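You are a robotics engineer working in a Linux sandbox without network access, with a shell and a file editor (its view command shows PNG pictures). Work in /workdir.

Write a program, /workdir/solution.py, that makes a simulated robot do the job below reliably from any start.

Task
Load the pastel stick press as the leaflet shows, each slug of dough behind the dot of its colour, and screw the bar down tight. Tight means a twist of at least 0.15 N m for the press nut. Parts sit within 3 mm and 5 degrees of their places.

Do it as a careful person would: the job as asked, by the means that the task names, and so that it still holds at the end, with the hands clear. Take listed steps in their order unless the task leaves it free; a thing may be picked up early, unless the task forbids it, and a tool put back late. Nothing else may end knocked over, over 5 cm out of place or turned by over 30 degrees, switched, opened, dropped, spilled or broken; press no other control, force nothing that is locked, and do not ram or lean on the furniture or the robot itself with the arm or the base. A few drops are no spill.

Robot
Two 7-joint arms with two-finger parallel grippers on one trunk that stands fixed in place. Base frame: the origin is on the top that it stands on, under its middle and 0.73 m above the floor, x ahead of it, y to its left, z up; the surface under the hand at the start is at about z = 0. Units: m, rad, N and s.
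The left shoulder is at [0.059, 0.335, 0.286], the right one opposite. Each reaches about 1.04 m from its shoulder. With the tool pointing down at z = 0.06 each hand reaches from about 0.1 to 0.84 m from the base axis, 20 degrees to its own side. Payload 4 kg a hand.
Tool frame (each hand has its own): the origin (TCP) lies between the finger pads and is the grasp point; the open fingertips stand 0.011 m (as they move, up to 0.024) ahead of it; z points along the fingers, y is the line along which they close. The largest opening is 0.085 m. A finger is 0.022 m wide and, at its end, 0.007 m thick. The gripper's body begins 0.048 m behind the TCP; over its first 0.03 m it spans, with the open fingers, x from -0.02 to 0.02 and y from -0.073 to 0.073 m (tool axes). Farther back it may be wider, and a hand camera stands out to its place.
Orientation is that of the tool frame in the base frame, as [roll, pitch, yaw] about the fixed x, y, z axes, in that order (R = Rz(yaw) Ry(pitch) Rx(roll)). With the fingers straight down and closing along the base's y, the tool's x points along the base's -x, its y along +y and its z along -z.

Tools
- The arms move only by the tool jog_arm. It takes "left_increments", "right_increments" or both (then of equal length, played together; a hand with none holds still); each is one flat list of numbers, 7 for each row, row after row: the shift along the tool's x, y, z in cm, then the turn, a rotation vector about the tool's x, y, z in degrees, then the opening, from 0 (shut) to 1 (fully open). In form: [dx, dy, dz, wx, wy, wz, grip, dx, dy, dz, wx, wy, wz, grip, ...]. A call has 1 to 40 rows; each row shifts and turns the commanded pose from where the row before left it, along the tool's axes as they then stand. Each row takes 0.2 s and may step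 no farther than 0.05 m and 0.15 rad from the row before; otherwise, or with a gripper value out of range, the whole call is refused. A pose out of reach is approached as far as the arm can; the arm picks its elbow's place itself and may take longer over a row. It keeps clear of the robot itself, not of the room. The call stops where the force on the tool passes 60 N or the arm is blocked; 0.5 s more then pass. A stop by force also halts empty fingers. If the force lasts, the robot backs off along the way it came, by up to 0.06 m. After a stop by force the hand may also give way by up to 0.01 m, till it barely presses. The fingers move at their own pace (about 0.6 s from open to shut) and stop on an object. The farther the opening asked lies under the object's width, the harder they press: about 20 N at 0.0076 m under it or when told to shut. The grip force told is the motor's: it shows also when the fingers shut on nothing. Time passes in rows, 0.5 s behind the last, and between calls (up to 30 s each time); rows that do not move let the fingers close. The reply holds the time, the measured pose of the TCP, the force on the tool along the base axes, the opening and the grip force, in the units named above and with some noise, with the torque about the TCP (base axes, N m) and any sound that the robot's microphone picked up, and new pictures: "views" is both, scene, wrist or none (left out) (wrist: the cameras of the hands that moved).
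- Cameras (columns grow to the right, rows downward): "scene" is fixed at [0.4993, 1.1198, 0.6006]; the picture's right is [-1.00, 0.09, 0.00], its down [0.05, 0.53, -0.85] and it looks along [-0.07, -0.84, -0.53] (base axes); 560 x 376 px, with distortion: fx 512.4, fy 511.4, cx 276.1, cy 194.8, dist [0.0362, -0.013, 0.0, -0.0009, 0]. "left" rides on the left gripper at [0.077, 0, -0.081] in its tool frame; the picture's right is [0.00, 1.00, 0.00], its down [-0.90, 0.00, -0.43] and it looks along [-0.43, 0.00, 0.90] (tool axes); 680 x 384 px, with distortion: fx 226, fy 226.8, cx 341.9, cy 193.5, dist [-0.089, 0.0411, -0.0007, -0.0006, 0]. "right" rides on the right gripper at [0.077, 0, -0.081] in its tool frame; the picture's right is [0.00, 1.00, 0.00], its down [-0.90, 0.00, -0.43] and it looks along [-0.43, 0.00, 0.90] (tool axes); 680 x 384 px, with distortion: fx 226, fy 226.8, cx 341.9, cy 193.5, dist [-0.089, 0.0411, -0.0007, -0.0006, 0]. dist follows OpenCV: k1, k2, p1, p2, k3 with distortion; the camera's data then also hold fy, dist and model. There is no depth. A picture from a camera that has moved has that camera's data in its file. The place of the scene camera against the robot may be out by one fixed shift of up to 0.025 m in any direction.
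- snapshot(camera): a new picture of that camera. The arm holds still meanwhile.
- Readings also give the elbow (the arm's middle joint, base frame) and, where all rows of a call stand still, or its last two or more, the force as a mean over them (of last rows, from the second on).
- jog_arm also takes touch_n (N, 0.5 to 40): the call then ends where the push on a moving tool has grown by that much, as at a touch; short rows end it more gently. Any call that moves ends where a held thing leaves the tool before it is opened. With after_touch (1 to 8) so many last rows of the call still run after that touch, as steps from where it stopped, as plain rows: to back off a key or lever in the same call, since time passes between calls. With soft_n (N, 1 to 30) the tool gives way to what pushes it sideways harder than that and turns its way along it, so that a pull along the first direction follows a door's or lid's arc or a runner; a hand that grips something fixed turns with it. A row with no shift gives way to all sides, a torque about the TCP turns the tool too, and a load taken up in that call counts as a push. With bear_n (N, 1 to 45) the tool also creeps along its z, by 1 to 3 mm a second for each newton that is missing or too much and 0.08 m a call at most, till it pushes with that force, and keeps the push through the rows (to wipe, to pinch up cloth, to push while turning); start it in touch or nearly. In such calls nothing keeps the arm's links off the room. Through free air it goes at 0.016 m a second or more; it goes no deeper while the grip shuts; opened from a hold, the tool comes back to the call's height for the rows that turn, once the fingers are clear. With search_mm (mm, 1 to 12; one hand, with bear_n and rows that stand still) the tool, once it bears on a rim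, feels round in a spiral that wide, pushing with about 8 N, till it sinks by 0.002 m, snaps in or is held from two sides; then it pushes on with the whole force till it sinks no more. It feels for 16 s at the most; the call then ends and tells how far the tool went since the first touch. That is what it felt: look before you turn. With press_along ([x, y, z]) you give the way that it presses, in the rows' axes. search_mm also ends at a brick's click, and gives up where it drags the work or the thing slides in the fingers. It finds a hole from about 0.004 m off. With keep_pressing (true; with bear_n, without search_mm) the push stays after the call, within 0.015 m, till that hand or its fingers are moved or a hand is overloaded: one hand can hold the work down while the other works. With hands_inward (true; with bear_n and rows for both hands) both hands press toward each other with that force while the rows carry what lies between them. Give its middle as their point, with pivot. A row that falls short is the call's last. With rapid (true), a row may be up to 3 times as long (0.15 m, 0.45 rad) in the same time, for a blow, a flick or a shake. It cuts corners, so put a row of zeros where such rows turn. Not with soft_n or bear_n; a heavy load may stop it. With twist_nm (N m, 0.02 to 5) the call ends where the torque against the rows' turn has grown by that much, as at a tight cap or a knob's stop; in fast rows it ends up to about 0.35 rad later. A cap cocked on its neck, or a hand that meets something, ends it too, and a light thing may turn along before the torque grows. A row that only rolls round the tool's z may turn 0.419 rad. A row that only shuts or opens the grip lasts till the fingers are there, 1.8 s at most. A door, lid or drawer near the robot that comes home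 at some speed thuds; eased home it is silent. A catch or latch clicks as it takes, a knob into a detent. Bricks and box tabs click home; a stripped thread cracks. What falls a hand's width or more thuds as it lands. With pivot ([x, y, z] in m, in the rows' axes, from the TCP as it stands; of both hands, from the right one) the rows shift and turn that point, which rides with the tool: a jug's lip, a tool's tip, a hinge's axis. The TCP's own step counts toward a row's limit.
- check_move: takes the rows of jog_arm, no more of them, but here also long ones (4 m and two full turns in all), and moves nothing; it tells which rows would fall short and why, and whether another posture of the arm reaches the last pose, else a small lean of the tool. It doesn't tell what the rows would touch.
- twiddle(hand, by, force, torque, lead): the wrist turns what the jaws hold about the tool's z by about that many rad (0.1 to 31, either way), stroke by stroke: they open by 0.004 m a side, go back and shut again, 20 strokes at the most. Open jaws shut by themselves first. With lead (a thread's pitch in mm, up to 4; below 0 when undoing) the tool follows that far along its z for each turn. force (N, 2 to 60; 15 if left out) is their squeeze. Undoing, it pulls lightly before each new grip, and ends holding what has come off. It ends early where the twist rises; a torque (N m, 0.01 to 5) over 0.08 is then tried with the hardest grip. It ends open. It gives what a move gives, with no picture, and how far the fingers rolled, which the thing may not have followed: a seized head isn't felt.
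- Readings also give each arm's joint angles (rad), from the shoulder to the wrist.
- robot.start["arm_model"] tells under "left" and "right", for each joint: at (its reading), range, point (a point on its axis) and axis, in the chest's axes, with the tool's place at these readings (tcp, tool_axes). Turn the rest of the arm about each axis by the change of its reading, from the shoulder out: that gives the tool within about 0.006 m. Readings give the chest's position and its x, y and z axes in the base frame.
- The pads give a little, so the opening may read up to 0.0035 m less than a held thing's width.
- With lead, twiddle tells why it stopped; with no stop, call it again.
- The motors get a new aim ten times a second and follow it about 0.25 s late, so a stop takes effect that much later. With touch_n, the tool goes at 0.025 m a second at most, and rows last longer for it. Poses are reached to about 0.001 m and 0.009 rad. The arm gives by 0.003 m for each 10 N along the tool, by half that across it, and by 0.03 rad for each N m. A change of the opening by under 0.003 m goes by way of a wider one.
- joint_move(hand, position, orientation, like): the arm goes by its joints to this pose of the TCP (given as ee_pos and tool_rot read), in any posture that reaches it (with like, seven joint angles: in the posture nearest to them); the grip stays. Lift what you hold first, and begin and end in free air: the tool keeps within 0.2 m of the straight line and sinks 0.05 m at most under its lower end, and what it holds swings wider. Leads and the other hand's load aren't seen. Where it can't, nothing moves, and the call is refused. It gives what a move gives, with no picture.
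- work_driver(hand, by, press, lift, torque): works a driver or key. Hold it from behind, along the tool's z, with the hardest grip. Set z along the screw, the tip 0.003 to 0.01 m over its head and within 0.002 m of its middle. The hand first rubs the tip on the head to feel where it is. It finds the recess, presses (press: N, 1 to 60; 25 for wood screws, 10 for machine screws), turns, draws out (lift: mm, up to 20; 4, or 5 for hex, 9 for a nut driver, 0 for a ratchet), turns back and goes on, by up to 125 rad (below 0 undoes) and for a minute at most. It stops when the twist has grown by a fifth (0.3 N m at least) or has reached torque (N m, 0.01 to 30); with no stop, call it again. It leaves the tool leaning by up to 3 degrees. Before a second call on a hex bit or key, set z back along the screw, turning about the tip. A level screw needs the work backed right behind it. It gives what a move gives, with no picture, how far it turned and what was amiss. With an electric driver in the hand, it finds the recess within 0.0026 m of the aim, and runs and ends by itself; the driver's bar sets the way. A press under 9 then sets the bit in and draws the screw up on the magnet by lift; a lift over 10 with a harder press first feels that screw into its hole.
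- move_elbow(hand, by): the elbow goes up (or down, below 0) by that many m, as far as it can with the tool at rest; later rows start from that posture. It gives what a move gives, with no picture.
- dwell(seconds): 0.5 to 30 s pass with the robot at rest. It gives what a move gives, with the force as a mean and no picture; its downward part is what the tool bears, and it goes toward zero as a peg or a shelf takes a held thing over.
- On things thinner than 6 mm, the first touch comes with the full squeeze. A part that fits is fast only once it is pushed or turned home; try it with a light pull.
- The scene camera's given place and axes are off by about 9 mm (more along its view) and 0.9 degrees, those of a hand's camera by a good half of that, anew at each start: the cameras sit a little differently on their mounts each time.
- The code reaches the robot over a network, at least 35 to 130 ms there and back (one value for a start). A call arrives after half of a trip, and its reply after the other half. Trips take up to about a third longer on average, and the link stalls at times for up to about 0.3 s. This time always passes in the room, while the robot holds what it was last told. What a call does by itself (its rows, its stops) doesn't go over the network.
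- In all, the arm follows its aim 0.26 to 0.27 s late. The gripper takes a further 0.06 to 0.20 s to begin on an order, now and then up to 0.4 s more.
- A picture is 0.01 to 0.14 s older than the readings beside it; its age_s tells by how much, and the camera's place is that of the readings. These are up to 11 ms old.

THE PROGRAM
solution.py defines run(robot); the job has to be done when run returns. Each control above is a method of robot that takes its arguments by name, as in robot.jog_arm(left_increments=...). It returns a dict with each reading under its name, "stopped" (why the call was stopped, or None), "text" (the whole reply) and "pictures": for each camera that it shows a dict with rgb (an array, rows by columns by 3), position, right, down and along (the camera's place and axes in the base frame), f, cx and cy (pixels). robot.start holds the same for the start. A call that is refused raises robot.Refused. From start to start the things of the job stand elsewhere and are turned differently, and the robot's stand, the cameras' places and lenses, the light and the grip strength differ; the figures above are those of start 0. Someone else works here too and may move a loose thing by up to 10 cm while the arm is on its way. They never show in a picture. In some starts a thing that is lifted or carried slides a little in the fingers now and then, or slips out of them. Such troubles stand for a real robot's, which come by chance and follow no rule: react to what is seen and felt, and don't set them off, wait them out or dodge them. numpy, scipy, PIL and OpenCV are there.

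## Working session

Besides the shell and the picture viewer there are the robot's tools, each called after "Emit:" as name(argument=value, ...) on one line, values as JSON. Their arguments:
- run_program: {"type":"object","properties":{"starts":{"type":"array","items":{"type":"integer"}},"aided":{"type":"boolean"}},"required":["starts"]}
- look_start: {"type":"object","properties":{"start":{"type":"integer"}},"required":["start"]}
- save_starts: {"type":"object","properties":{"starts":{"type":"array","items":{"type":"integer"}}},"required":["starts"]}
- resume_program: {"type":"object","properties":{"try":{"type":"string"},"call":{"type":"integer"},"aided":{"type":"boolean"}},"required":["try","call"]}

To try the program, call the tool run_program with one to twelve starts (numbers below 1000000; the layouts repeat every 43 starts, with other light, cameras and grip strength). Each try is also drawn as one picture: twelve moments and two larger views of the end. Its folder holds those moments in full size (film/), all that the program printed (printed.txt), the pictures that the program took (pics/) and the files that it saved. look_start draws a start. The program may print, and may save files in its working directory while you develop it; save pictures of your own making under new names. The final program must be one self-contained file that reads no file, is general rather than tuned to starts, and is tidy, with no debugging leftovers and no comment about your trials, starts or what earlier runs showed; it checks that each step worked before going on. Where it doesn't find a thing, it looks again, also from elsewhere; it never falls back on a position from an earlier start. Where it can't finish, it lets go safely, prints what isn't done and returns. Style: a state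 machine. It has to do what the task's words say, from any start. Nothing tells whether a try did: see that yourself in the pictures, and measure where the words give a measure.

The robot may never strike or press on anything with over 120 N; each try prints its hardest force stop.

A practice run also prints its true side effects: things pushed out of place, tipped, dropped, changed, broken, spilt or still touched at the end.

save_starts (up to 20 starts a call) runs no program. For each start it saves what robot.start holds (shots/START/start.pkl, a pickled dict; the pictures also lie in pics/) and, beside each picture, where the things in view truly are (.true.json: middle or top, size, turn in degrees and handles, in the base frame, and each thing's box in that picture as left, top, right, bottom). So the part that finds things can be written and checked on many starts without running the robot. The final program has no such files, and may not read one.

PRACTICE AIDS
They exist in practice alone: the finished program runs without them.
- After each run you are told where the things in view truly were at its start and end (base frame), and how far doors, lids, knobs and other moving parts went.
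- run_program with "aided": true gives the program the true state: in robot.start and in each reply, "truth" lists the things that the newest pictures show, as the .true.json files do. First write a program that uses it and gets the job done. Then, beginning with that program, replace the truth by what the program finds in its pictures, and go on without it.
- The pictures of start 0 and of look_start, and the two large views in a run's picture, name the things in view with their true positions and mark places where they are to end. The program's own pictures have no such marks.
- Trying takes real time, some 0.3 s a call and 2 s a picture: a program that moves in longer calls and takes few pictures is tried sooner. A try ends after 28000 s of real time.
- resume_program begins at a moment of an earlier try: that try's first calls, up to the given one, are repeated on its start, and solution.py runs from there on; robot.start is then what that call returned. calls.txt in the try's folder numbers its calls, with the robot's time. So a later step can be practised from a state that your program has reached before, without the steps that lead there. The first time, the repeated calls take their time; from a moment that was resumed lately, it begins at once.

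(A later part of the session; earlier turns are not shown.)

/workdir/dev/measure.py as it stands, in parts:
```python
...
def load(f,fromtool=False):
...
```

```bash
cd /workdir; cat dev/mont.py dev/truth.py dev/measure.py; ls runs/012_start1 runs/012_start1/pics | head -80; cat runs/012_start1/log.txt | cut -c1-260 | head -70
```

```text
import sys,cv2,numpy as np
# mont.py out cols scale rot files...
out,cols,sc,rot=sys.argv[1],int(sys.argv[2]),float(sys.argv[3]),int(sys.argv[4])
ims=[]
for f in sys.argv[5:]:
    crop=None
    if ':' in f: f,c=f.split(':');crop=list(map(int,c.split(',')))
    im=cv2.imread(f)
    if crop: im=im[crop[1]:crop[3],crop[0]:crop[2]]
    if rot: im=im[::-1,::-1]
    im=cv2.resize(im,None,fx=sc,fy=sc,interpolation=cv2.INTER_CUBIC if sc>1 else cv2.INTER_AREA)
    cv2.putText(im,f.split('/')[-1][:-4],(2,12),0,.4,(0,255,255),1)
    ims.append(im)
h=max(i.shape[0] for i in ims);w=max(i.shape[1] for i in ims)
ims=[cv2.copyMakeBorder(i,0,h-i.shape[0],0,w-i.shape[1],0) for i in ims]
while len(ims)%cols: ims.append(ims[0]*0)
cv2.imwrite(out,np.vstack([np.hstack(ims[i:i+cols]) for i in range(0,len(ims),cols)]))
import json,glob,numpy as np
def truth(i):
    th={}
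    for f in glob.glob(f'/workdir/shots/{i%43}/pics/*.true.json'):
        for t in json.load(open(f))['things']: th[(t['name'],tuple(t['centre']))]=t
    return list(th.values())
import pickle,numpy as np,cv2,sys
from scipy.spatial.transform import Rotation as Rot
from scipy.optimize import least_squares
from scipy.ndimage import map_coordinates
np.set_printoptions(suppress=True,linewidth=200)
CK=['c0','c1','c2','c3','c4','c5']
def load(f,fromtool=False):
    out=[]
    for l in pickle.load(open(f,'rb')):
        p=dict(l['pictures']['left']);p['R']=Rot.from_matrix(np.array([p['right'],p['down'],p['along']]).T).as_matrix();p['im']=p['rgb'].astype(float)
        if fromtool:
            R=Rot.from_euler('xyz',l['left_tool_rot']).as_matrix();p['position']=l['left_ee_pos']+R@[.077,0,-.0812]
            s=.43;c=np.sqrt(1-s*s);p['R']=R@np.array([[0,1,0],[-c,0,-s],[-s,0,c]]).T
        out.append(p)
    return out
def pose(p,q): return p['position']*1e3+p['R']@[q['c0'],q['c1'],q['c2']],p['R']@Rot.from_rotvec(np.array([q['c3'],q['c4'],q['c5']])*1e-3).as_matrix()
def proj(p,X,q):
    pos,R=pose(p,q)
    Y=(X-pos)@R;x=Y[...,0]/Y[...,2];y=Y[...,1]/Y[...,2];r=x*x+y*y
    k1,k2,p1,p2,k3=p['dist'];d=1+(k1+q.get('k1',0)*1e-3)*r+(k2+q.get('k2',0)*1e-3)*r*r
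    return np.stack([(x*d+2*p1*x*y+p2*(r+2*x*x))*(p['f']+q.get('f',0))+p['cx']+q.get('cx',0),(y*d+p1*(r+2*y*y)+2*p2*x*y)*(p['fy']+q.get('f',0)+q.get('fy',0))+p['cy']+q.get('cy',0)],-1)
def samp(im,uv): return np.stack([map_coordinates(im[...,k],[uv[...,1],uv[...,0]],order=1) for k in range(3)],-1)
def circ(c,r,n=24):
    a=np.linspace(0,2*np.pi,n,endpoint=False)
    return np.array(c)+r*np.stack([np.cos(a),np.sin(a),0*a],-1),np.stack([-np.sin(a),np.cos(a),0*a],-1)
def arc(c,r,eye,far=False,n=12):
    a=np.arctan2(eye[1]-c[1],eye[0]-c[0])+np.linspace(-1.2,1.2,n)+far*np.pi
    return np.array(c)+r*np.stack([np.cos(a),np.sin(a),0*a],-1),np.stack([-np.sin(a),np.cos(a),0*a],-1)
def line(a,b,n=20):
    a=np.array(a,float);b=np.array(b,float);t=(np.arange(n)[:,None]+.5)/n
    return a+(b-a)*t,np.tile((b-a)/np.linalg.norm(b-a),(n,1))
def rect(l,w,z): 
    c=[(l/2,w/2,z),(-l/2,w/2,z),(-l/2,-w/2,z),(l/2,-w/2,z)]
    return [line(c[i],c[(i+1)%4],40 if i%2==0 else 15) for i in range(4)]
def sil(c,r,z0,z1,eye,n=12):
    d=eye[:2]-c[:2];D=np.linalg.norm(d);a=np.arctan2(d[1],d[0]);b=np.arccos(min(1,r/D))
    return [line([c[0]+r*np.cos(a+s*b),c[1]+r*np.sin(a+s*b),z0],[c[0]+r*np.cos(a+s*b),c[1]+r*np.sin(a+s*b),z1],n) for s in(-1,1)]
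def pts(model,p,q):
    R=Rot.from_euler('z',q.get('yaw',0),degrees=True).as_matrix();o=np.array([q['x'],q['y'],0])
    m=model(q,(pose(p,q)[0]-o)@R)
    return np.vstack([a for a,b in m])@R.T+o,np.vstack([b for a,b in m])@R.T
def fit(model,pics,q,free,ws=(6,4,3,2.5,2.5),thr=10):
    q=dict(q)
    for w in ws:
        obs=[]
        for p in pics:
            X,T=pts(model,p,q);uv=proj(p,X,q);t=proj(p,X+T*.1,q)-uv;n=t[:,::-1]*[1,-1];n/=np.linalg.norm(n,axis=-1,keepdims=True)
            s=np.arange(-w,w+.01,.25);P=samp(p['im'],uv[:,None]+n[:,None]*s[:,None])
            G=np.linalg.norm(P[:,6:]-P[:,:-6],axis=-1);s=s[3:-3];k=G.argmax(-1)
            W=np.clip(G-.7*G.max(-1,keepdims=True),0,None)*(abs(s-s[k][:,None])<1.5)
            ok=(k>0)&(k<len(s)-1)&(G.max(-1)>thr)&(P.max(-1).min(-1)>24)
            obs.append((uv+n*((W*s).sum(-1)/(W.sum(-1)+1e-9))[:,None],n,ok))
        def res(y):
            z={**q,**dict(zip(free,y))}
            return np.concatenate([((proj(p,pts(model,p,z)[0],z)-o)*n).sum(-1)[ok] for p,(o,n,ok) in zip(pics,obs)])
        r=least_squares(res,[q.get(k,0) for k in free],loss='cauchy',f_scale=w/8,x_scale='jac',max_nfev=12);q.update(zip(free,r.x))
    print('med',np.median(abs(r.fun)).round(3),len(r.fun),{k:round(float(q[k]),2) for k in free})
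    return q
def draw(model,p,q,sc=3):
    im=cv2.resize(p['rgb'][...,::-1],None,fx=sc,fy=sc,interpolation=cv2.INTER_CUBIC)
    uv=proj(p,pts(model,p,q)[0],q)
    for u in uv: cv2.circle(im,tuple(np.round((u+.5)*sc-.5).astype(int).clip(-9999,9999).tolist()),1,(255,0,255),-1)
    return im,uv
def base(q,eye):
    m=[circ([(i-2)*q['pitch'],-q['dy'],q['h']+q['dz']],q['dr']) for i in range(5)]
    m+=[circ([(i-2)*q['pitch'],0,q['sh']],q['sr']) for i in range(5)]
    m+=[arc([(i-2)*q['pitch'],0,q['h']],q['sR'],eye) for i in range(5)]
    m+=rect(q['L'],q['W'],q['h']-.3)
    for s in(-1,1):
        c=np.array([s*q['px'],0,q['ch']])
        m+=[circ(c,q['cr'])]+sil(c,q['pr'],50,100,eye)+sil(c,q['tr'],108,130,eye)+[arc([c[0],0,q['top']],q['tr']-.8,eye,True,6)]
    return m
if __name__=='__main__':
    q0=dict(c0=0,c1=1.1,c2=.4,c3=-2.5,c4=1.3,c5=-3.8,x=422,y=372,yaw=-136,pitch=38,dy=34,h=16,dz=0.2,dr=8.5,sh=22,sr=6.3,sR=8,L=260,W=90,px=114,ch=44,cr=8,pr=4,tr=4,top=134)
    g=['x','y','yaw','pitch','dy','h','dr','sh','sr','sR','L','W','px','ch','cr','pr','tr','top']
    for ft in(1,0):
        pics=load('runs/005_start0/log.pkl',ft)
        q=fit(base,pics,q0,CK+g)
        q=fit(base,pics,q,CK+g+['f','fy','cx','cy','k1','k2'],ws=(2.5,2.5))
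    pickle.dump(q,open('tmp/q.pkl','wb'))
    cv2.imwrite('tmp/a.png',np.vstack([draw(base,pics[i],q)[0][350:1000,300:1750] for i in(0,14)]))
runs/012_start1:
calls.txt
film
film.png
log.txt
pics
printed.txt
rec.pkl
solution.py

runs/012_start1/pics:
000_left.json
000_left.png
000_right.json
000_right.png
000_scene.json
000_scene.png
003_right.json
003_right.png
006_left.json
006_left.png
009_left.json
009_left.png
012_left.json
012_left.png
015_left.json
015_left.png
017_left.json
017_left.png
019_left.json
019_left.png
022_left.json
022_left.png
024_left.json
024_left.png
026_left.json
026_left.png
030_left.json
030_left.png
033_left.json
033_left.png
034_left.json
034_left.png
037_left.json
037_left.png
040_left.json
040_left.png
044_left.json
044_left.png
049_left.json
049_left.png
050_left.json
050_left.png
057_left.json
057_left.png
062_left.json
062_left.png
063_left.json
063_left.png
070_left.json
070_left.png
075_left.json
075_left.png
077_left.json
077_left.png
086_left.json
086_left.png
090_left.json
090_left.png
092_left.json
092_left.png
098_left.json
098_left.png
103_left.json
103_left.png
104_left.json
104_left.png
111_left.json
111_left.png
115_left.json
left [-0.33  0.2   0.    1.55  0.    1.38  2.81] [0.323, 0.241, 0.845, 1.576, -0.183, 1.403, -2.604]
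right [ 0.87  0.42  0.    1.25 -0.    1.47 -2.27] [0.869, 0.419, 0.007, 1.248, -0.003, 1.473, 2.279]
2 3.6 [ 0.7  0.  -0.1] [ 0.78 -0.08  0.    1.64  0.    1.58 -2.44] [0.763, -0.08, -0.012, 1.637, -0.003, 1.585, 2.454] 3
9 21.9 [-0.3  0.2  0.6] [-0.79  0.06  0.    1.76  0.    1.33  2.62] [0.134, 0.066, 1.002, 1.777, -0.058, 1.335, -2.52] 24
16 40.3 [ 0.3 -0.6  1. ] [-0.   -0.01  0.    1.83  0.    1.32  2.62] [-1.131, 0.679, -1.918, 1.801, 0.63, 1.599, 2.81] 278
22 51.5 [-0.6 -0.1  0.6] [ 0.96 -0.01  0.    1.83  0.    1.32  2.44] [2.892, -0.695, 1.136, 1.855, 0.62, 1.611, 2.971] 283
27 63.3 [-1.6  0.2 -2.4] [ 0.17  0.51  0.    1.14 -0.    1.49  2.45] [-0.33, 1.114, -1.908, 1.119, 1.265, 2.051, 3.063] 285
REFUSED joint_move it found no way there; nothing moved
  [12 jog_arm] ['left hand out of reach, approached as far as the arm can: row 2 (row 2: joint 6, 7 at its end (1 is at the shoulder); short by 0.011 m and 0.017 rad)']
the left arm stopped: row 2 (row 2: joint 6, 7 at its end (1 is at the shoulder); short by 0.011 m and 0.017 rad)
29 64.3 [ -67.9 -187.8   -2.8] [ 0.05  0.55  0.    1.09 -0.    1.51  2.5 ] [-0.428, 1.107, -1.871, 1.058, 1.274, 2.042, 3.063] 271
  [14 jog_arm] ['left hand out of reach, approached as far as the arm can: row 8 (row 8: joint 6, 7 at its end (1 is at the shoulder); short by 0.021 m and 0.035 rad)']
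the left arm stopped: row 8 (row 8: joint 6, 7 at its end (1 is at the shoulder); short by 0.021 m and 0.035 rad)
30 67.5 [ 24.4 -99.2  -3.4] [-0.52  0.52  0.    1.13  0.    1.49  2.46] [-1.021, 1.119, -1.909, 1.103, 1.274, 2.049, 3.061] 285
  [16 jog_arm] ['left hand out of reach, approached as far as the arm can: row 1 (row 1: joint 6, 7 at its end (1 is at the shoulder); short by 0.025 m and 0.122 rad)']
the left arm stopped: row 1 (row 1: joint 6, 7 at its end (1 is at the shoulder); short by 0.025 m and 0.122 rad)
32 69.0 [111.7 -78.1  -4. ] [-0.53  0.52  0.    1.14  0.    1.49  2.46] [-1.03, 1.119, -1.911, 1.114, 1.271, 2.046, 3.06] 286
  [18 jog_arm] ['left hand out of reach, approached as far as the arm can: row 1 (row 1: joint 6, 7 at its end (1 is at the shoulder); short by 0.013 m and 0.105 rad)']
the left arm stopped: row 1 (row 1: joint 6, 7 at its end (1 is at the shoulder); short by 0.013 m and 0.105 rad)
33 70.6 [ 15.5 140.4  -4.7] [-0.52  0.51  0.    1.15  0.01  1.48  2.45] [-1.028, 1.119, -1.913, 1.127, 1.265, 2.044, 3.061] 289
37 78.6 [-0.2 -0.2 -1.2] [ 0.44  0.11  0.    1.71 -0.    1.33  1.4 ] [-0.298, 0.187, -0.874, 1.686, 0.152, 1.339, -1.562] 58
42 89.5 [-0.4 -0.   0.4] [ 0.52  0.06  0.    1.76  0.    1.32 -0.  ] [1.831, 0.314, 1.696, 1.787, -0.321, 1.405, 0.454] 130
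46 97.0 [-0.7  0.3  0.6] [-0.35  0.11  0.    1.71 -0.    1.33 -0.17] [0.084, 0.099, 0.485, 1.719, -0.044, 1.332, 0.236] 13
47 99.0 [0.5 0.6 0.6] [-0.35  0.68  0.    0.83 -0.    1.63 -0.35] [-0.195, 0.691, 0.387, 0.841, -0.241, 1.642, 0.482] 37
51 105.0 [-1.  -0.1  0.5] [-0.17  0.41  0.    1.3  -0.    1.43 -1.57] [-0.682, 0.546, -0.899, 1.281, 0.424, 1.501, 1.23] 114
54 111.3 [-0.9  0.6 -1. ] [-0.29 -0.03  0.    2.09  0.    1.08 -0.  ] [-1.6, 0.508, -1.789, 2.065, 0.527, 1.243, -0.695] 206
57 118.7 [-0.3 -0.1 -1.3] [-0.29  0.63  0.    1.27 -0.    1.24  0.  ] [-0.393, 0.644, -0.185, 1.262, 0.117, 1.25, -0.084] 31
62 125.5 [-1.3  0.5 -1.2] [-0.29  0.09  0.    2.09 -0.    0.96  0.  ] [-0.487, 0.099, -0.208, 2.089, 0.026, 0.953, -0.026] 13
64 127.5 [ 0.2  0.4 -0.4] [-0.29  0.63  0.    1.27 -0.    1.24  0.  ] [-0.401, 0.641, -0.201, 1.267, 0.127, 1.243, -0.091] 33
# carry pastel dough slug [(0, 0, 28, 1), (1, 0, 29, 1), (0, 0, 28, 1), (0, -1, 29, 1), (0, 0, 28, 1), (0, 0, 28, 1)]
68 135.7 [ 0.5 -0.1 -0.6] [-0.31  0.43  0.    1.62  0.    1.09 -0.  ] [-0.461, 0.445, -0.211, 1.609, 0.098, 1.098, -0.084] 29
73 142.7 [ 0.8 -0.2 -0.2] [-0.29  0.1   0.    2.09 -0.    0.96  0.02] [-0.496, 0.105, -0.222, 2.079, 0.03, 0.962, -0.054] 16
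75 144.2 [ 0.9  0.  -1.4] [-0.31  0.43  0.    1.62 -0.    1.09  0.  ] [-0.468, 0.449, -0.227, 1.607, 0.112, 1.1, -0.098] 36
# carry pastel dough slug [(1, 0, 28, 1), (0, 0, 28, 1), (1, 0, 28, 1), (0, 0, 28, 1), (1, 1, 28, 1), (1, 0, 28, 1)]
79 151.5 [-1.5  1.4  1.4] [-0.72  0.53  0.    1.45  0.    1.16 -0.  ] [-0.77, 0.531, -0.065, 1.445, 0.03, 1.169, -0.023] 18
87 158.4 [-0.2 -0.1 -1.2] [-0.29  0.09  0.    2.09 -0.    0.96  0.43] [-0.421, 0.096, -0.138, 2.089, 0.016, 0.953, -0.447] 12
93 163.4 [ 0.5  0.3 -0.2] [-0.72  0.53  0.    1.45  0.    1.16 -0.  ] [-0.302, 0.588, 0.702, 1.473, -0.398, 1.22, 0.337] 91
# carry mould tube [(1, 0, 30, 0), (1, 0, 30, 0), (1, 0, 30, 0), (0, 0, 30, 0), (0, 0, 30, 0), (0, 0, 30, 0)]
103 174.7 [0.2 0.9 0.2] [-0.35  0.54  0.    1.44  0.    1.17  0.  ] [-0.428, 0.541, -0.113, 1.433, 0.061, 1.169, -0.051] 25
109 182.7 [-0.3 -0.5 -1. ] [-0.29  0.1   0.    2.09  0.    0.96  0.06] [-0.407, 0.099, -0.12, 2.086, 0.012, 0.958, -0.079] 9
110 184.5 [ 1.1  0.6 -0.2] [-0.35  0.54  0.    1.44  0.    1.17  0.  ] [-0.421, 0.543, -0.105, 1.429, 0.058, 1.173, -0.049] 21
# carry pastel dough slug [(-1, 0, 29, 1), (-1, 0, 28, 1), (0, 0, 28, 1), (-1, 0, 28, 1), (-1, 0, 29, 1), (0, 1, 29, 1)]
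114 191.2 [-0.4 -0.9  0.1] [-0.39  0.65  0.    1.24 -0.    1.25  0.  ] [-0.436, 0.648, -0.093, 1.243, 0.061, 1.253, -0.042] 18
120 198.4 [ 0.1 -0.6  0. ] [-0.29  0.1   0.    2.09 -0.    0.96  0.1 ] [-0.387, 0.099, -0.106, 2.082, 0.016, 0.963, -0.113] 9
122 201.2 [-1.4 -0.8  0.4] [-0.39  0.65  0.    1.24 -0.    1.25 -0.  ] [-0.435, 0.644, -0.089, 1.248, 0.059, 1.25, -0.038] 20
# carry pastel dough slug [(-2, 0, 28, 1), (-2, 0, 29, 1), (-2, 1, 28, 1), (-2, 0, 28, 1), (-2, 0, 29, 1), (-2, 0, 28, 1)]
126 208.5 [ 0.6 -0.1  0.5] [-0.21  0.32  0.    1.79 -0.    1.03  0.  ] [-0.344, 0.323, -0.18, 1.791, 0.07, 1.031, -0.073] 22
131 215.6 [-0.8 -0.1 -0.2] [-0.29  0.09  0.    2.09  0.    0.96 -0.09] [-0.428, 0.094, -0.141, 2.089, 0.014, 0.955, 0.077] 12
133 216.9 [0.1 0.3 0.4] [-0.21  0.32  0.    1.79 -0.    1.03  0.  ] [-0.354, 0.325, -0.187, 1.787, 0.068, 1.035, -0.07] 25
# carry mould tube [(0, 1, 30, 1), (0, 0, 30, 1), (0, 0, 30, 1), (0, 0, 29, 1), (-1, 0, 30, 1), (0, 1, 30, 1)]
137 224.7 [ 0.4 -0.8  2. ] [-0.25  0.52  0.    1.46  0.    1.16 -0.  ] [-0.351, 0.529, -0.162, 1.452, 0.087, 1.166, -0.068] 26
143 232.4 [-0.1 -0.1 -0.4] [-0.29  0.09  0.    2.09  0.    0.96 -0.04] [-0.428, 0.098, -0.143, 2.086, 0.016, 0.958, 0.033] 10
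144 234.4 [-0.4  0.5  0.2] [-0.25  0.52  0.    1.46  0.    1.16 -0.  ] [-0.349, 0.529, -0.155, 1.457, 0.084, 1.159, -0.061] 27
# carry pastel dough slug [(0, 0, 28, 1), (0, 0, 28, 1), (1, 0, 29, 1), (0, 0, 28, 1), (-1, 0, 28, 1), (0, 0, 28, 0)]
# real 147.5007827281952
```

View /workdir/start0/pics/000_scene.png

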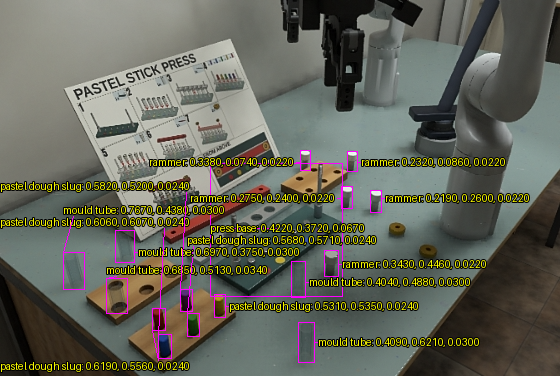

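```bash
cd /workdir; python3 dev/mont.py tmp/a.png 3 1 0 $(ls runs/012_start1/pics/*_left.png | head -15); ls runs/012_start1/pics/*.png | wc -l; cat shots/1/pics/000_scene.true.json | head -c 1500; python3 - <<'E'
import pickle
s=pickle.load(open('shots/1/start.pkl','rb'))
for k,v in s.items():
    if k=='pictures':
        for c,p in v.items(): print(c,{a:(b if a!='rgb' else b.shape) for a,b in p.items()})
    elif k!='text': print(k,v)
E
```

```text
39
{"time_s": 0.0, "things": [{"name": "press base", "centre": [0.315, 0.406, 0.067], "size": [0.26, 0.09, 0.134], "yaw": -48.0, "tilt": 0, "foot_top_z": [0.0, 0.134], "box": [260, 136, 406, 257]}, {"name": "mould tube", "centre": [0.681, 0.356, 0.03], "size": [0.023, 0.023, 0.06], "yaw": 138.0, "tilt": 0, "foot_top_z": [0.0, 0.06], "box": [117, 203, 136, 236]}, {"name": "pastel dough slug", "centre": [0.583, 0.486, 0.024], "size": [0.015, 0.015, 0.04], "yaw": -139.0, "tilt": 0, "foot_top_z": [0.004, 0.044], "box": [186, 254, 197, 274]}, {"name": "rammer", "centre": [0.239, 0.19, 0.022], "size": [0.022, 0.022, 0.044], "yaw": -133.0, "tilt": 0, "foot_top_z": [0.0, 0.044], "box": [326, 129, 337, 150]}, {"name": "mould tube", "centre": [0.719, 0.383, 0.03], "size": [0.023, 0.023, 0.06], "yaw": -69.0, "tilt": 0, "foot_top_z": [0.0, 0.06], "box": [93, 217, 114, 249]}, {"name": "pastel dough slug", "centre": [0.493, 0.47, 0.024], "size": [0.015, 0.015, 0.04], "yaw": -139.0, "tilt": 0, "foot_top_z": [0.004, 0.044], "box": [239, 237, 249, 256]}, {"name": "rammer", "centre": [0.395, 0.097, 0.022], "size": [0.022, 0.022, 0.044], "yaw": -162.0, "tilt": 0, "foot_top_z": [0.0, 0.044], "box": [249, 118, 259, 137]}, {"name": "mould tube", "centre": [0.437, 0.66, 0.03], "size": [0.023, 0.023, 0.06], "yaw": 152.0, "tilt": 0, "foot_top_z":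 [0.0, 0.06], "box": [302, 315, 321, 353]}, {"name": "pastel dough slug", "centre": [0.533, 0.504, 0.024], "size": [0.015, 0.015, 0.04], "yaw": -139.0, "tilt": stopped None
clock 0.0
left_ee_pos [0.4328, 0.4578, 0.2866]
left_tool_rot [-3.142, 0.0, 3.142]
left_force [0.0, -0.3, 0.5]
left_ft_torque [0.03, 0.01, -0.04]
left_finger_gap 0.0852
left_finger_force 0.1
left_joint angles [0.307, 0.279, 0.836, 1.684, -0.216, 1.276, -2.567]
left_elbow [0.1783, 0.2999, 0.6886]
right_ee_pos [0.3741, 0.0396, 0.2717]
right_tool_rot [-3.141, 0.0, 3.141]
right_force [0.1, 0.0, -0.9]
right_ft_torque [-0.01, -0.01, 0.0]
right_finger_gap 0.0852
right_finger_force 0.0
right_joint angles [0.876, 0.447, 0.019, 1.393, -0.009, 1.302, 2.285]
right_elbow [0.1802, -0.1946, 0.664]
chest position [-0.0001, -0.0001, 0.2859]
chest axes [[1.0, -0.0002, 0.0], [0.0002, 1.0, 0.0], [0.0, 0.0, 1.0]]
scene {'position': array([0.5646, 1.0073, 0.5991]), 'right': array([-0.9665,  0.2567,  0.    ]), 'down': array([ 0.1628,  0.6129, -0.7732]), 'along': array([-0.1985, -0.7473, -0.6342]), 'f': 461.9, 'cx': 276.1, 'cy': 194.8, 'fy': 461.0, 'dist': array([ 0.0362, -0.013 ,  0.    , -0.0009,  0.    ]), 'model': 'radial', 'age_s': 0.111, 'rgb': (376, 560, 3)}
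right {'position': array([0.2973, 0.039 , 0.3532]), 'right': array([-2.e-04,  1.e+00,  3.e-04]), 'down': array([0.9022, 0.    , 0.4313]), 'along': array([ 4.313e-01,  3.000e-04, -9.022e-01]), 'f': 226.0, 'cx': 341.9, 'cy': 193.5, 'fy': 226.8, 'dist': array([-0.089 ,  0.0411, -0.0007, -0.0006,  0.    ]), 'model': 'radial', 'age_s': 0.108, 'rgb': (384, 680, 3)}
left {'position': array([0.3565, 0.4573, 0.3677]), 'right': array([-4.e-04,  1.e+00, -1.e-04]), 'down': array([9.022e-01, 4.000e-04, 4.313e-01]), 'along': array([ 4.313e-01,  1.000e-04, -9.022e-01]), 'f': 226.0, 'cx': 341.9, 'cy': 193.5, 'fy': 226.8, 'dist': array([-0.089 ,  0.0411, -0.0007, -0.0006,  0.    ]), 'model': 'radial', 'age_s': 0.115, 'rgb': (384, 680, 3)}
arm_model {'left': {'at': [0.30648, 0.2789, 0.83601, 1.68354, -0.21607, 1.27531, -2.56755], 'range': [[-3.05433, 3.05433], [-2.19911, 2.19911], [-3.05433, 3.05433], [0.03491, 2.53073], [-3.05433, 3.05433], [-2.04204, 2.04204], [-3.05433, 3.05433]], 'point': [[0.06, 0.33, -0.1283], [0.0616, 0.3351, 0.0], [0.1188, 0.3237, 0.2023], [0.177, 0.3008, 0.4032], [0.3475, 0.4036, 0.3412], [0.4327, 0.4584, 0.3103], [0.4329, 0.4581, 0.1428]], 'axis': [[0.0, 0.0, -1.0], [0.3017, 0.9534, 0.0], [0.2624, -0.083, 0.9614], [-0.4778, 0.8544, 0.2042], [0.8035, 0.5191, -0.2915], [-0.5428, 0.8398, -0.0008], [0.0002, -0.0009, -1.0]], 'slides': [False, False, False, False, False, False, False], 'tcp': [0.4329, 0.458, 0.0008], 'tool_axes': [[-1.0, 0.0003, -0.0002], [0.0003, 1.0, -0.0009], [0.0002, -0.0009, -1.0]]}, 'right': {'at': [0.87633, 0.4468, 0.0199, 1.39347, -0.0089, 1.30132, 2.28533], 'range': [[-3.05433, 3.05433], [-2.19911, 2.19911], [-3.05433, 3.05433], [0.03491, 2.53073], [-3.05433, 3.05433], [-2.04204, 2.04204], [-3.05433, 3.05433]], 'point': [[0.06, -0.33, -0.1283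], [0.0641, -0.3334, 0.0], [0.1272, -0.2677, 0.1898], [0.1806, -0.1937, 0.3794], [0.3074, -0.0378, 0.3239], [0.3743, 0.0395, 0.2957], [0.3741, 0.0396, 0.1282]], 'axis': [[0.0, 0.0, 1.0], [-0.7683, 0.64, 0.0], [-0.2766, -0.332, -0.9018], [-0.7567, 0.6537, -0.0086], [-0.6319, -0.7279, 0.2662], [-0.7552, 0.6555, 0.0], [0.0, 0.0, 1.0]], 'slides': [False, False, False, False, False, False, False], 'tcp': [0.3741, 0.0396, -0.0138], 'tool_axes': [[-1.0, 0.0003, 0.0], [0.0003, 1.0, 0.0], [0.0, 0.0, -1.0]]}}
```

View /workdir/tmp/a.png

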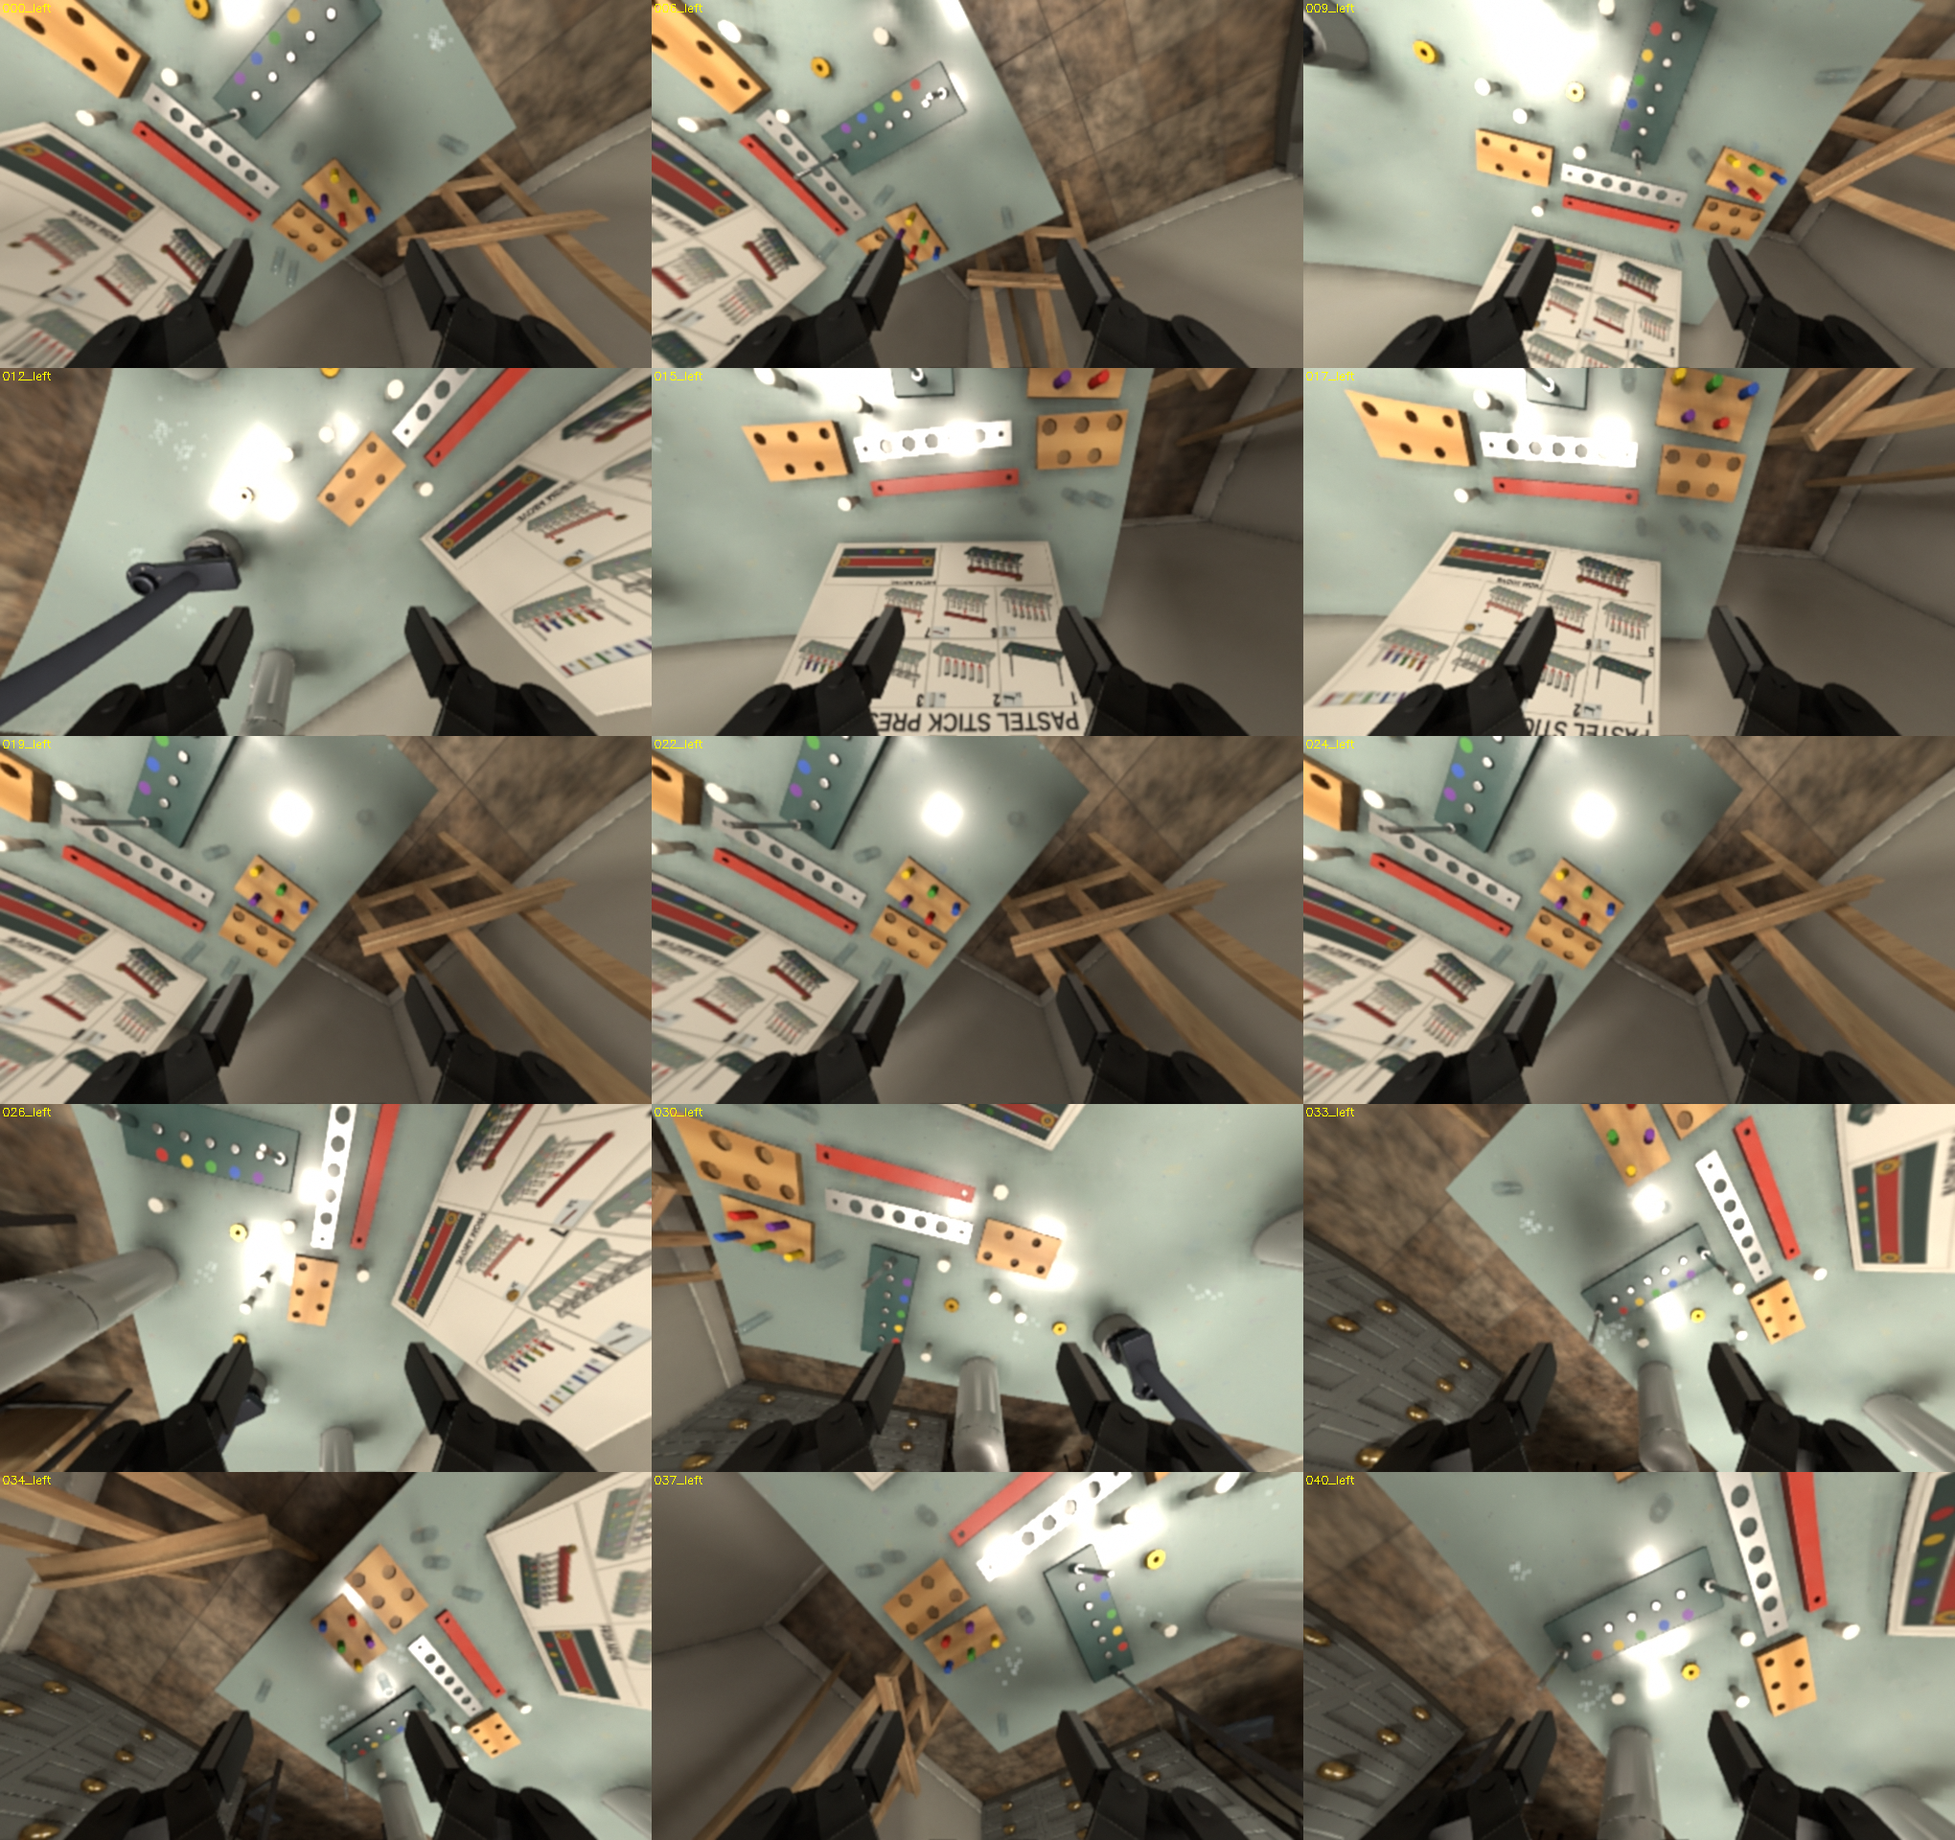

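```bash
cd /workdir; python3 dev/mont.py tmp/a.png 3 0.8 0 runs/012_start2/pics/000_scene.png $(ls runs/012_start2/pics/*_right.png | head -11); cat tmp/s3.py; cat runs/012_start2/printed.txt | head -20; head -c 600 runs/012_start2/calls.txt
```

```text
import sys;sys.path.insert(0,'dev')
from truth import *
import cv2
im=np.full((900,1800,3),255,np.uint8)
for i in range(43):
    T=truth(i);b=[t for t in T if 'base' in t['name']][0];s=np.sign(b['centre'][1]);S=np.array([.06,.33*s])
    d=lambda n:sorted(round(float(np.linalg.norm(t['centre'][:2]-S)),2) for t in T if n in t['name'])
    u=np.array([np.cos(np.radians(b['yaw'])),np.sin(np.radians(b['yaw']))])
    P=np.array([t['centre'][:2] for t in T if 'tube' in t['name'] or 'ram' in t['name']]);D=np.linalg.norm(P[:,None]-P,axis=-1)+np.eye(10)
    print(i,'LR'[int(s<0)],'posts',[round(float(np.linalg.norm(b['centre'][:2]+k*.112*u-S)),2) for k in(-1,1)],'tube',d('tube')[::4],'ram',d('ram'),'slug',d('slug')[-1],'mind',D.min().round(3),sorted({t['centre'][2] for t in T if 'ram' in t['name']}))
    f=lambda p:(int(p[0]*850+(0 if s>0 else 900)),int(750-p[1]*850 if s>0 else 200-p[1]*850))
    for t in T:
        if 'base' in t['name']: cv2.line(im,f(t['centre'][:2]+u*.13),f(t['centre'][:2]-u*.13),(0,120,0),1)
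        else: cv2.circle(im,f(t['centre']),3,{'m':(255,0,0),'r':(0,0,0),'p':(0,0,255)}[t['name'][0]],-1)
    for r in(.046,.235,.73): cv2.circle(im,f(S),int(r*850),(150,150,150),1)
    cv2.circle(im,f(S*[1,-1]),int(.73*850),(150,200,250),1);cv2.circle(im,f((0,0)),int(.06*850),(150,200,250),1)
cv2.imwrite('tmp/a.png',cv2.resize(im,None,fx=.8,fy=.8,interpolation=cv2.INTER_AREA))
1 1.4 s jog_arm
2 2.1 s jog_arm
3 4.8 s jog_arm
4 21.4 s joint_move
5 22.6 s jog_arm
6 39.0 s joint_move
7 40.7 s jog_arm
8 41.7 s joint_move
9 42.5 s jog_arm
10 43.4 s joint_move
11 45.0 s jog_arm
12 46.0 s joint_move
13 46.9 s jog_arm
14 47.8 s joint_move
15 49.5 s jog_arm
16 51.5 s joint_move
17 58.3 s jog_arm
18 60.0 s joint_move
19 62.3 s jog_arm
20 63.1 s joint_move
21 67.8 s jog_arm
22 82.6 s joint_move
23 89.6 s jog_arm
24 93.6 s joint_move
25 96.0 s jog_arm
26 98.5 s joint_move
27 107.0 s jog_arm
28 107.9 s jog_arm
29 123.2 s joint_move
30 130.3 s jog_arm
31 144.1 s joint_move
32 146.
```

View /workdir/tmp/a.png

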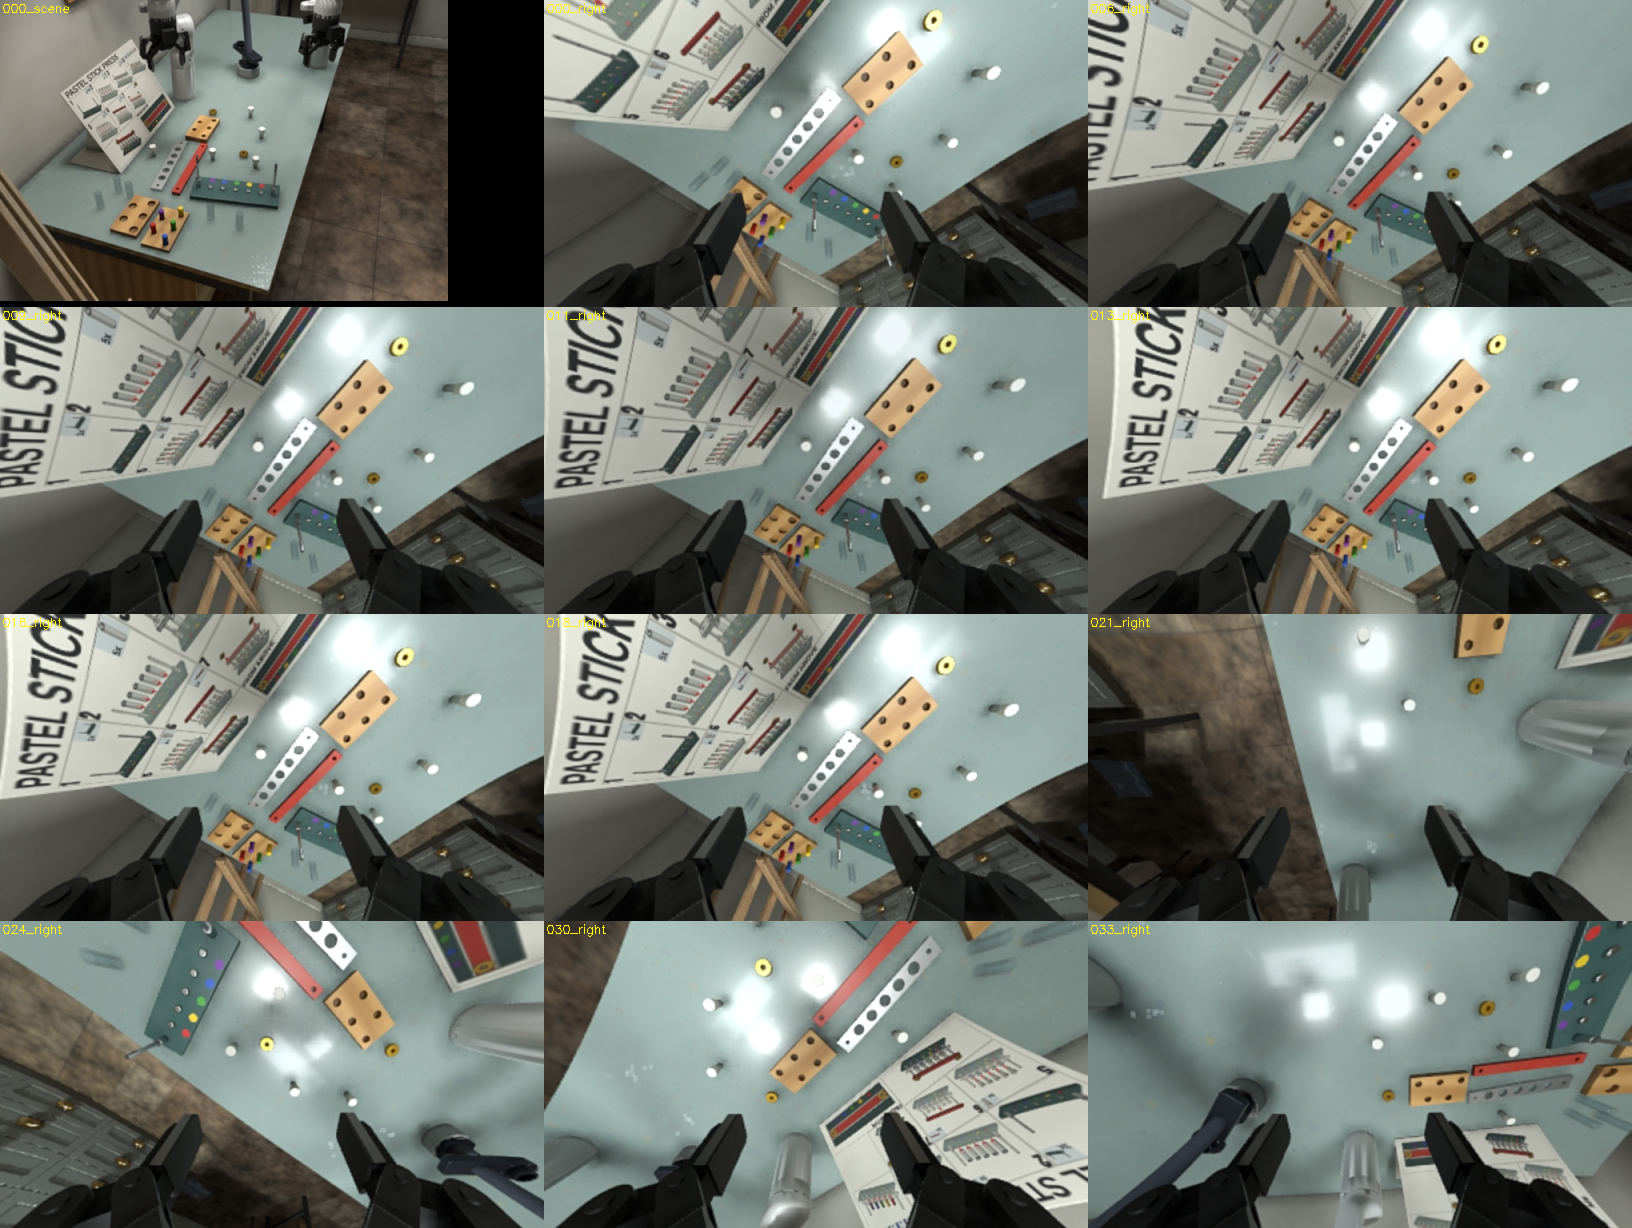

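```bash
cd /workdir; python3 tmp/s3.py | cut -c1-150
```

```text
0 L posts [0.46, 0.28] tube [0.38, 0.72] ram [0.17, 0.23, 0.3, 0.31, 0.38] slug 0.61 mind 0.059 [0.022]
1 L posts [0.24, 0.33] tube [0.4, 0.66] ram [0.14, 0.2, 0.23, 0.29, 0.41] slug 0.55 mind 0.047 [0.022]
2 R posts [0.68, 0.57] tube [0.6, 0.75] ram [0.31, 0.41, 0.42, 0.44, 0.53] slug 0.78 mind 0.045 [0.022]
3 R posts [0.62, 0.42] tube [0.65, 0.79] ram [0.12, 0.29, 0.49, 0.6, 0.62] slug 0.78 mind 0.057 [0.022]
4 L posts [0.47, 0.26] tube [0.34, 0.71] ram [0.22, 0.25, 0.31, 0.35, 0.36] slug 0.64 mind 0.047 [0.022]
5 R posts [0.72, 0.57] tube [0.48, 0.73] ram [0.15, 0.17, 0.26, 0.27, 0.53] slug 0.78 mind 0.056 [0.022]
6 R posts [0.6, 0.4] tube [0.56, 0.68] ram [0.29, 0.42, 0.43, 0.46, 0.58] slug 0.77 mind 0.051 [0.022]
7 L posts [0.58, 0.37] tube [0.41, 0.78] ram [0.16, 0.23, 0.34, 0.37, 0.47] slug 0.74 mind 0.063 [0.022]
8 L posts [0.49, 0.29] tube [0.44, 0.72] ram [0.2, 0.23, 0.28, 0.33, 0.36] slug 0.66 mind 0.044 [0.022]
9 L posts [0.52, 0.32] tube [0.34, 0.75] ram [0.2, 0.26, 0.35, 0.4, 0.44] slug 0.65 mind 0.059 [0.022]
10 R posts [0.52, 0.34] tube [0.47, 0.65] ram [0.1, 0.41, 0.42, 0.47, 0.53] slug 0.7 mind 0.042 [0.022]
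11 L posts [0.27, 0.31] tube [0.51, 0.74] ram [0.16, 0.16, 0.19, 0.38, 0.45] slug 0.62 mind 0.042 [0.022]
12 L posts [0.51, 0.33] tube [0.39, 0.8] ram [0.23, 0.24, 0.3, 0.36, 0.37] slug 0.64 mind 0.04 [0.022]
13 L posts [0.55, 0.35] tube [0.45, 0.78] ram [0.25, 0.26, 0.31, 0.47, 0.47] slug 0.69 mind 0.055 [0.022]
14 L posts [0.57, 0.36] tube [0.42, 0.74] ram [0.2, 0.21, 0.22, 0.32, 0.4] slug 0.73 mind 0.066 [0.022]
15 R posts [0.6, 0.4] tube [0.59, 0.83] ram [0.18, 0.27, 0.51, 0.54, 0.62] slug 0.78 mind 0.061 [0.022]
16 R posts [0.34, 0.54] tube [0.45, 0.55] ram [0.23, 0.26, 0.27, 0.35, 0.43] slug 0.6 mind 0.047 [0.022]
17 R posts [0.38, 0.52] tube [0.53, 0.67] ram [0.1, 0.29, 0.31, 0.32, 0.34] slug 0.64 mind 0.062 [0.022]
18 L posts [0.57, 0.37] tube [0.62, 0.82] ram [0.23, 0.27, 0.39, 0.41, 0.44] slug 0.73 mind 0.06 [0.022]
19 L posts [0.53, 0.33] tube [0.38, 0.74] ram [0.16, 0.24, 0.28, 0.28, 0.39] slug 0.67 mind 0.047 [0.022]
20 L posts [0.54, 0.34] tube [0.4, 0.66] ram [0.14, 0.26, 0.29, 0.41, 0.62] slug 0.7 mind 0.049 [0.022]
21 L posts [0.49, 0.29] tube [0.63, 0.72] ram [0.13, 0.19, 0.19, 0.37, 0.41] slug 0.64 mind 0.071 [0.022]
22 L posts [0.38, 0.44] tube [0.56, 0.75] ram [0.18, 0.25, 0.3, 0.42, 0.42] slug 0.65 mind 0.046 [0.022]
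23 L posts [0.32, 0.25] tube [0.45, 0.7] ram [0.13, 0.18, 0.34, 0.36, 0.47] slug 0.64 mind 0.059 [0.022]
24 L posts [0.35, 0.15] tube [0.37, 0.75] ram [0.39, 0.41, 0.44, 0.46, 0.47] slug 0.67 mind 0.043 [0.022]
25 L posts [0.41, 0.26] tube [0.28, 0.71] ram [0.14, 0.2, 0.28, 0.31, 0.37] slug 0.56 mind 0.045 [0.01, 0.022]
26 R posts [0.62, 0.49] tube [0.52, 0.69] ram [0.23, 0.26, 0.33, 0.38, 0.44] slug 0.73 mind 0.055 [0.022]
27 L posts [0.55, 0.36] tube [0.44, 0.79] ram [0.19, 0.25, 0.25, 0.33, 0.42] slug 0.71 mind 0.069 [0.022]
28 L posts [0.52, 0.31] tube [0.42, 0.72] ram [0.13, 0.18, 0.24, 0.37, 0.38] slug 0.67 mind 0.049 [0.022]
29 L posts [0.53, 0.33] tube [0.52, 0.77] ram [0.25, 0.25, 0.35, 0.4, 0.46] slug 0.69 mind 0.051 [0.022]
30 R posts [0.52, 0.34] tube [0.49, 0.65] ram [0.16, 0.36, 0.37, 0.42, 0.42] slug 0.69 mind 0.061 [0.022]
31 L posts [0.3, 0.31] tube [0.38, 0.68] ram [0.1, 0.17, 0.21, 0.34, 0.35] slug 0.6 mind 0.051 [0.022]
32 L posts [0.55, 0.36] tube [0.49, 0.77] ram [0.22, 0.24, 0.26, 0.31, 0.46] slug 0.71 mind 0.079 [0.022]
33 R posts [0.52, 0.34] tube [0.47, 0.61] ram [0.13, 0.22, 0.28, 0.31, 0.56] slug 0.69 mind 0.069 [0.022]
34 L posts [0.51, 0.46] tube [0.6, 0.82] ram [0.23, 0.28, 0.36, 0.48, 0.53] slug 0.76 mind 0.061 [0.022]
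35 L posts [0.36, 0.34] tube [0.48, 0.75] ram [0.14, 0.17, 0.19, 0.24, 0.26] slug 0.64 mind 0.053 [0.022]
36 R posts [0.52, 0.66] tube [0.33, 0.68] ram [0.09, 0.16, 0.2, 0.29, 0.49] slug 0.69 mind 0.084 [0.022]
37 L posts [0.44, 0.28] tube [0.37, 0.7] ram [0.21, 0.21, 0.3, 0.33, 0.46] slug 0.57 mind 0.095 [0.022]
38 R posts [0.52, 0.34] tube [0.56, 0.67] ram [0.16, 0.27, 0.42, 0.46, 0.54] slug 0.69 mind 0.075 [0.022]
39 R posts [0.52, 0.34] tube [0.53, 0.69] ram [0.09, 0.13, 0.28, 0.3, 0.55] slug 0.69 mind 0.058 [0.022]
40 L posts [0.47, 0.29] tube [0.45, 0.72] ram [0.11, 0.25, 0.35, 0.35, 0.46] slug 0.67 mind 0.058 [0.022]
41 L posts [0.25, 0.34] tube [0.45, 0.72] ram [0.19, 0.24, 0.34, 0.41, 0.51] slug 0.65 mind 0.061 [0.022]
42 R posts [0.52, 0.34] tube [0.5, 0.66] ram [0.18, 0.41, 0.46, 0.5, 0.55] slug 0.7 mind 0.061 [0.022]
```

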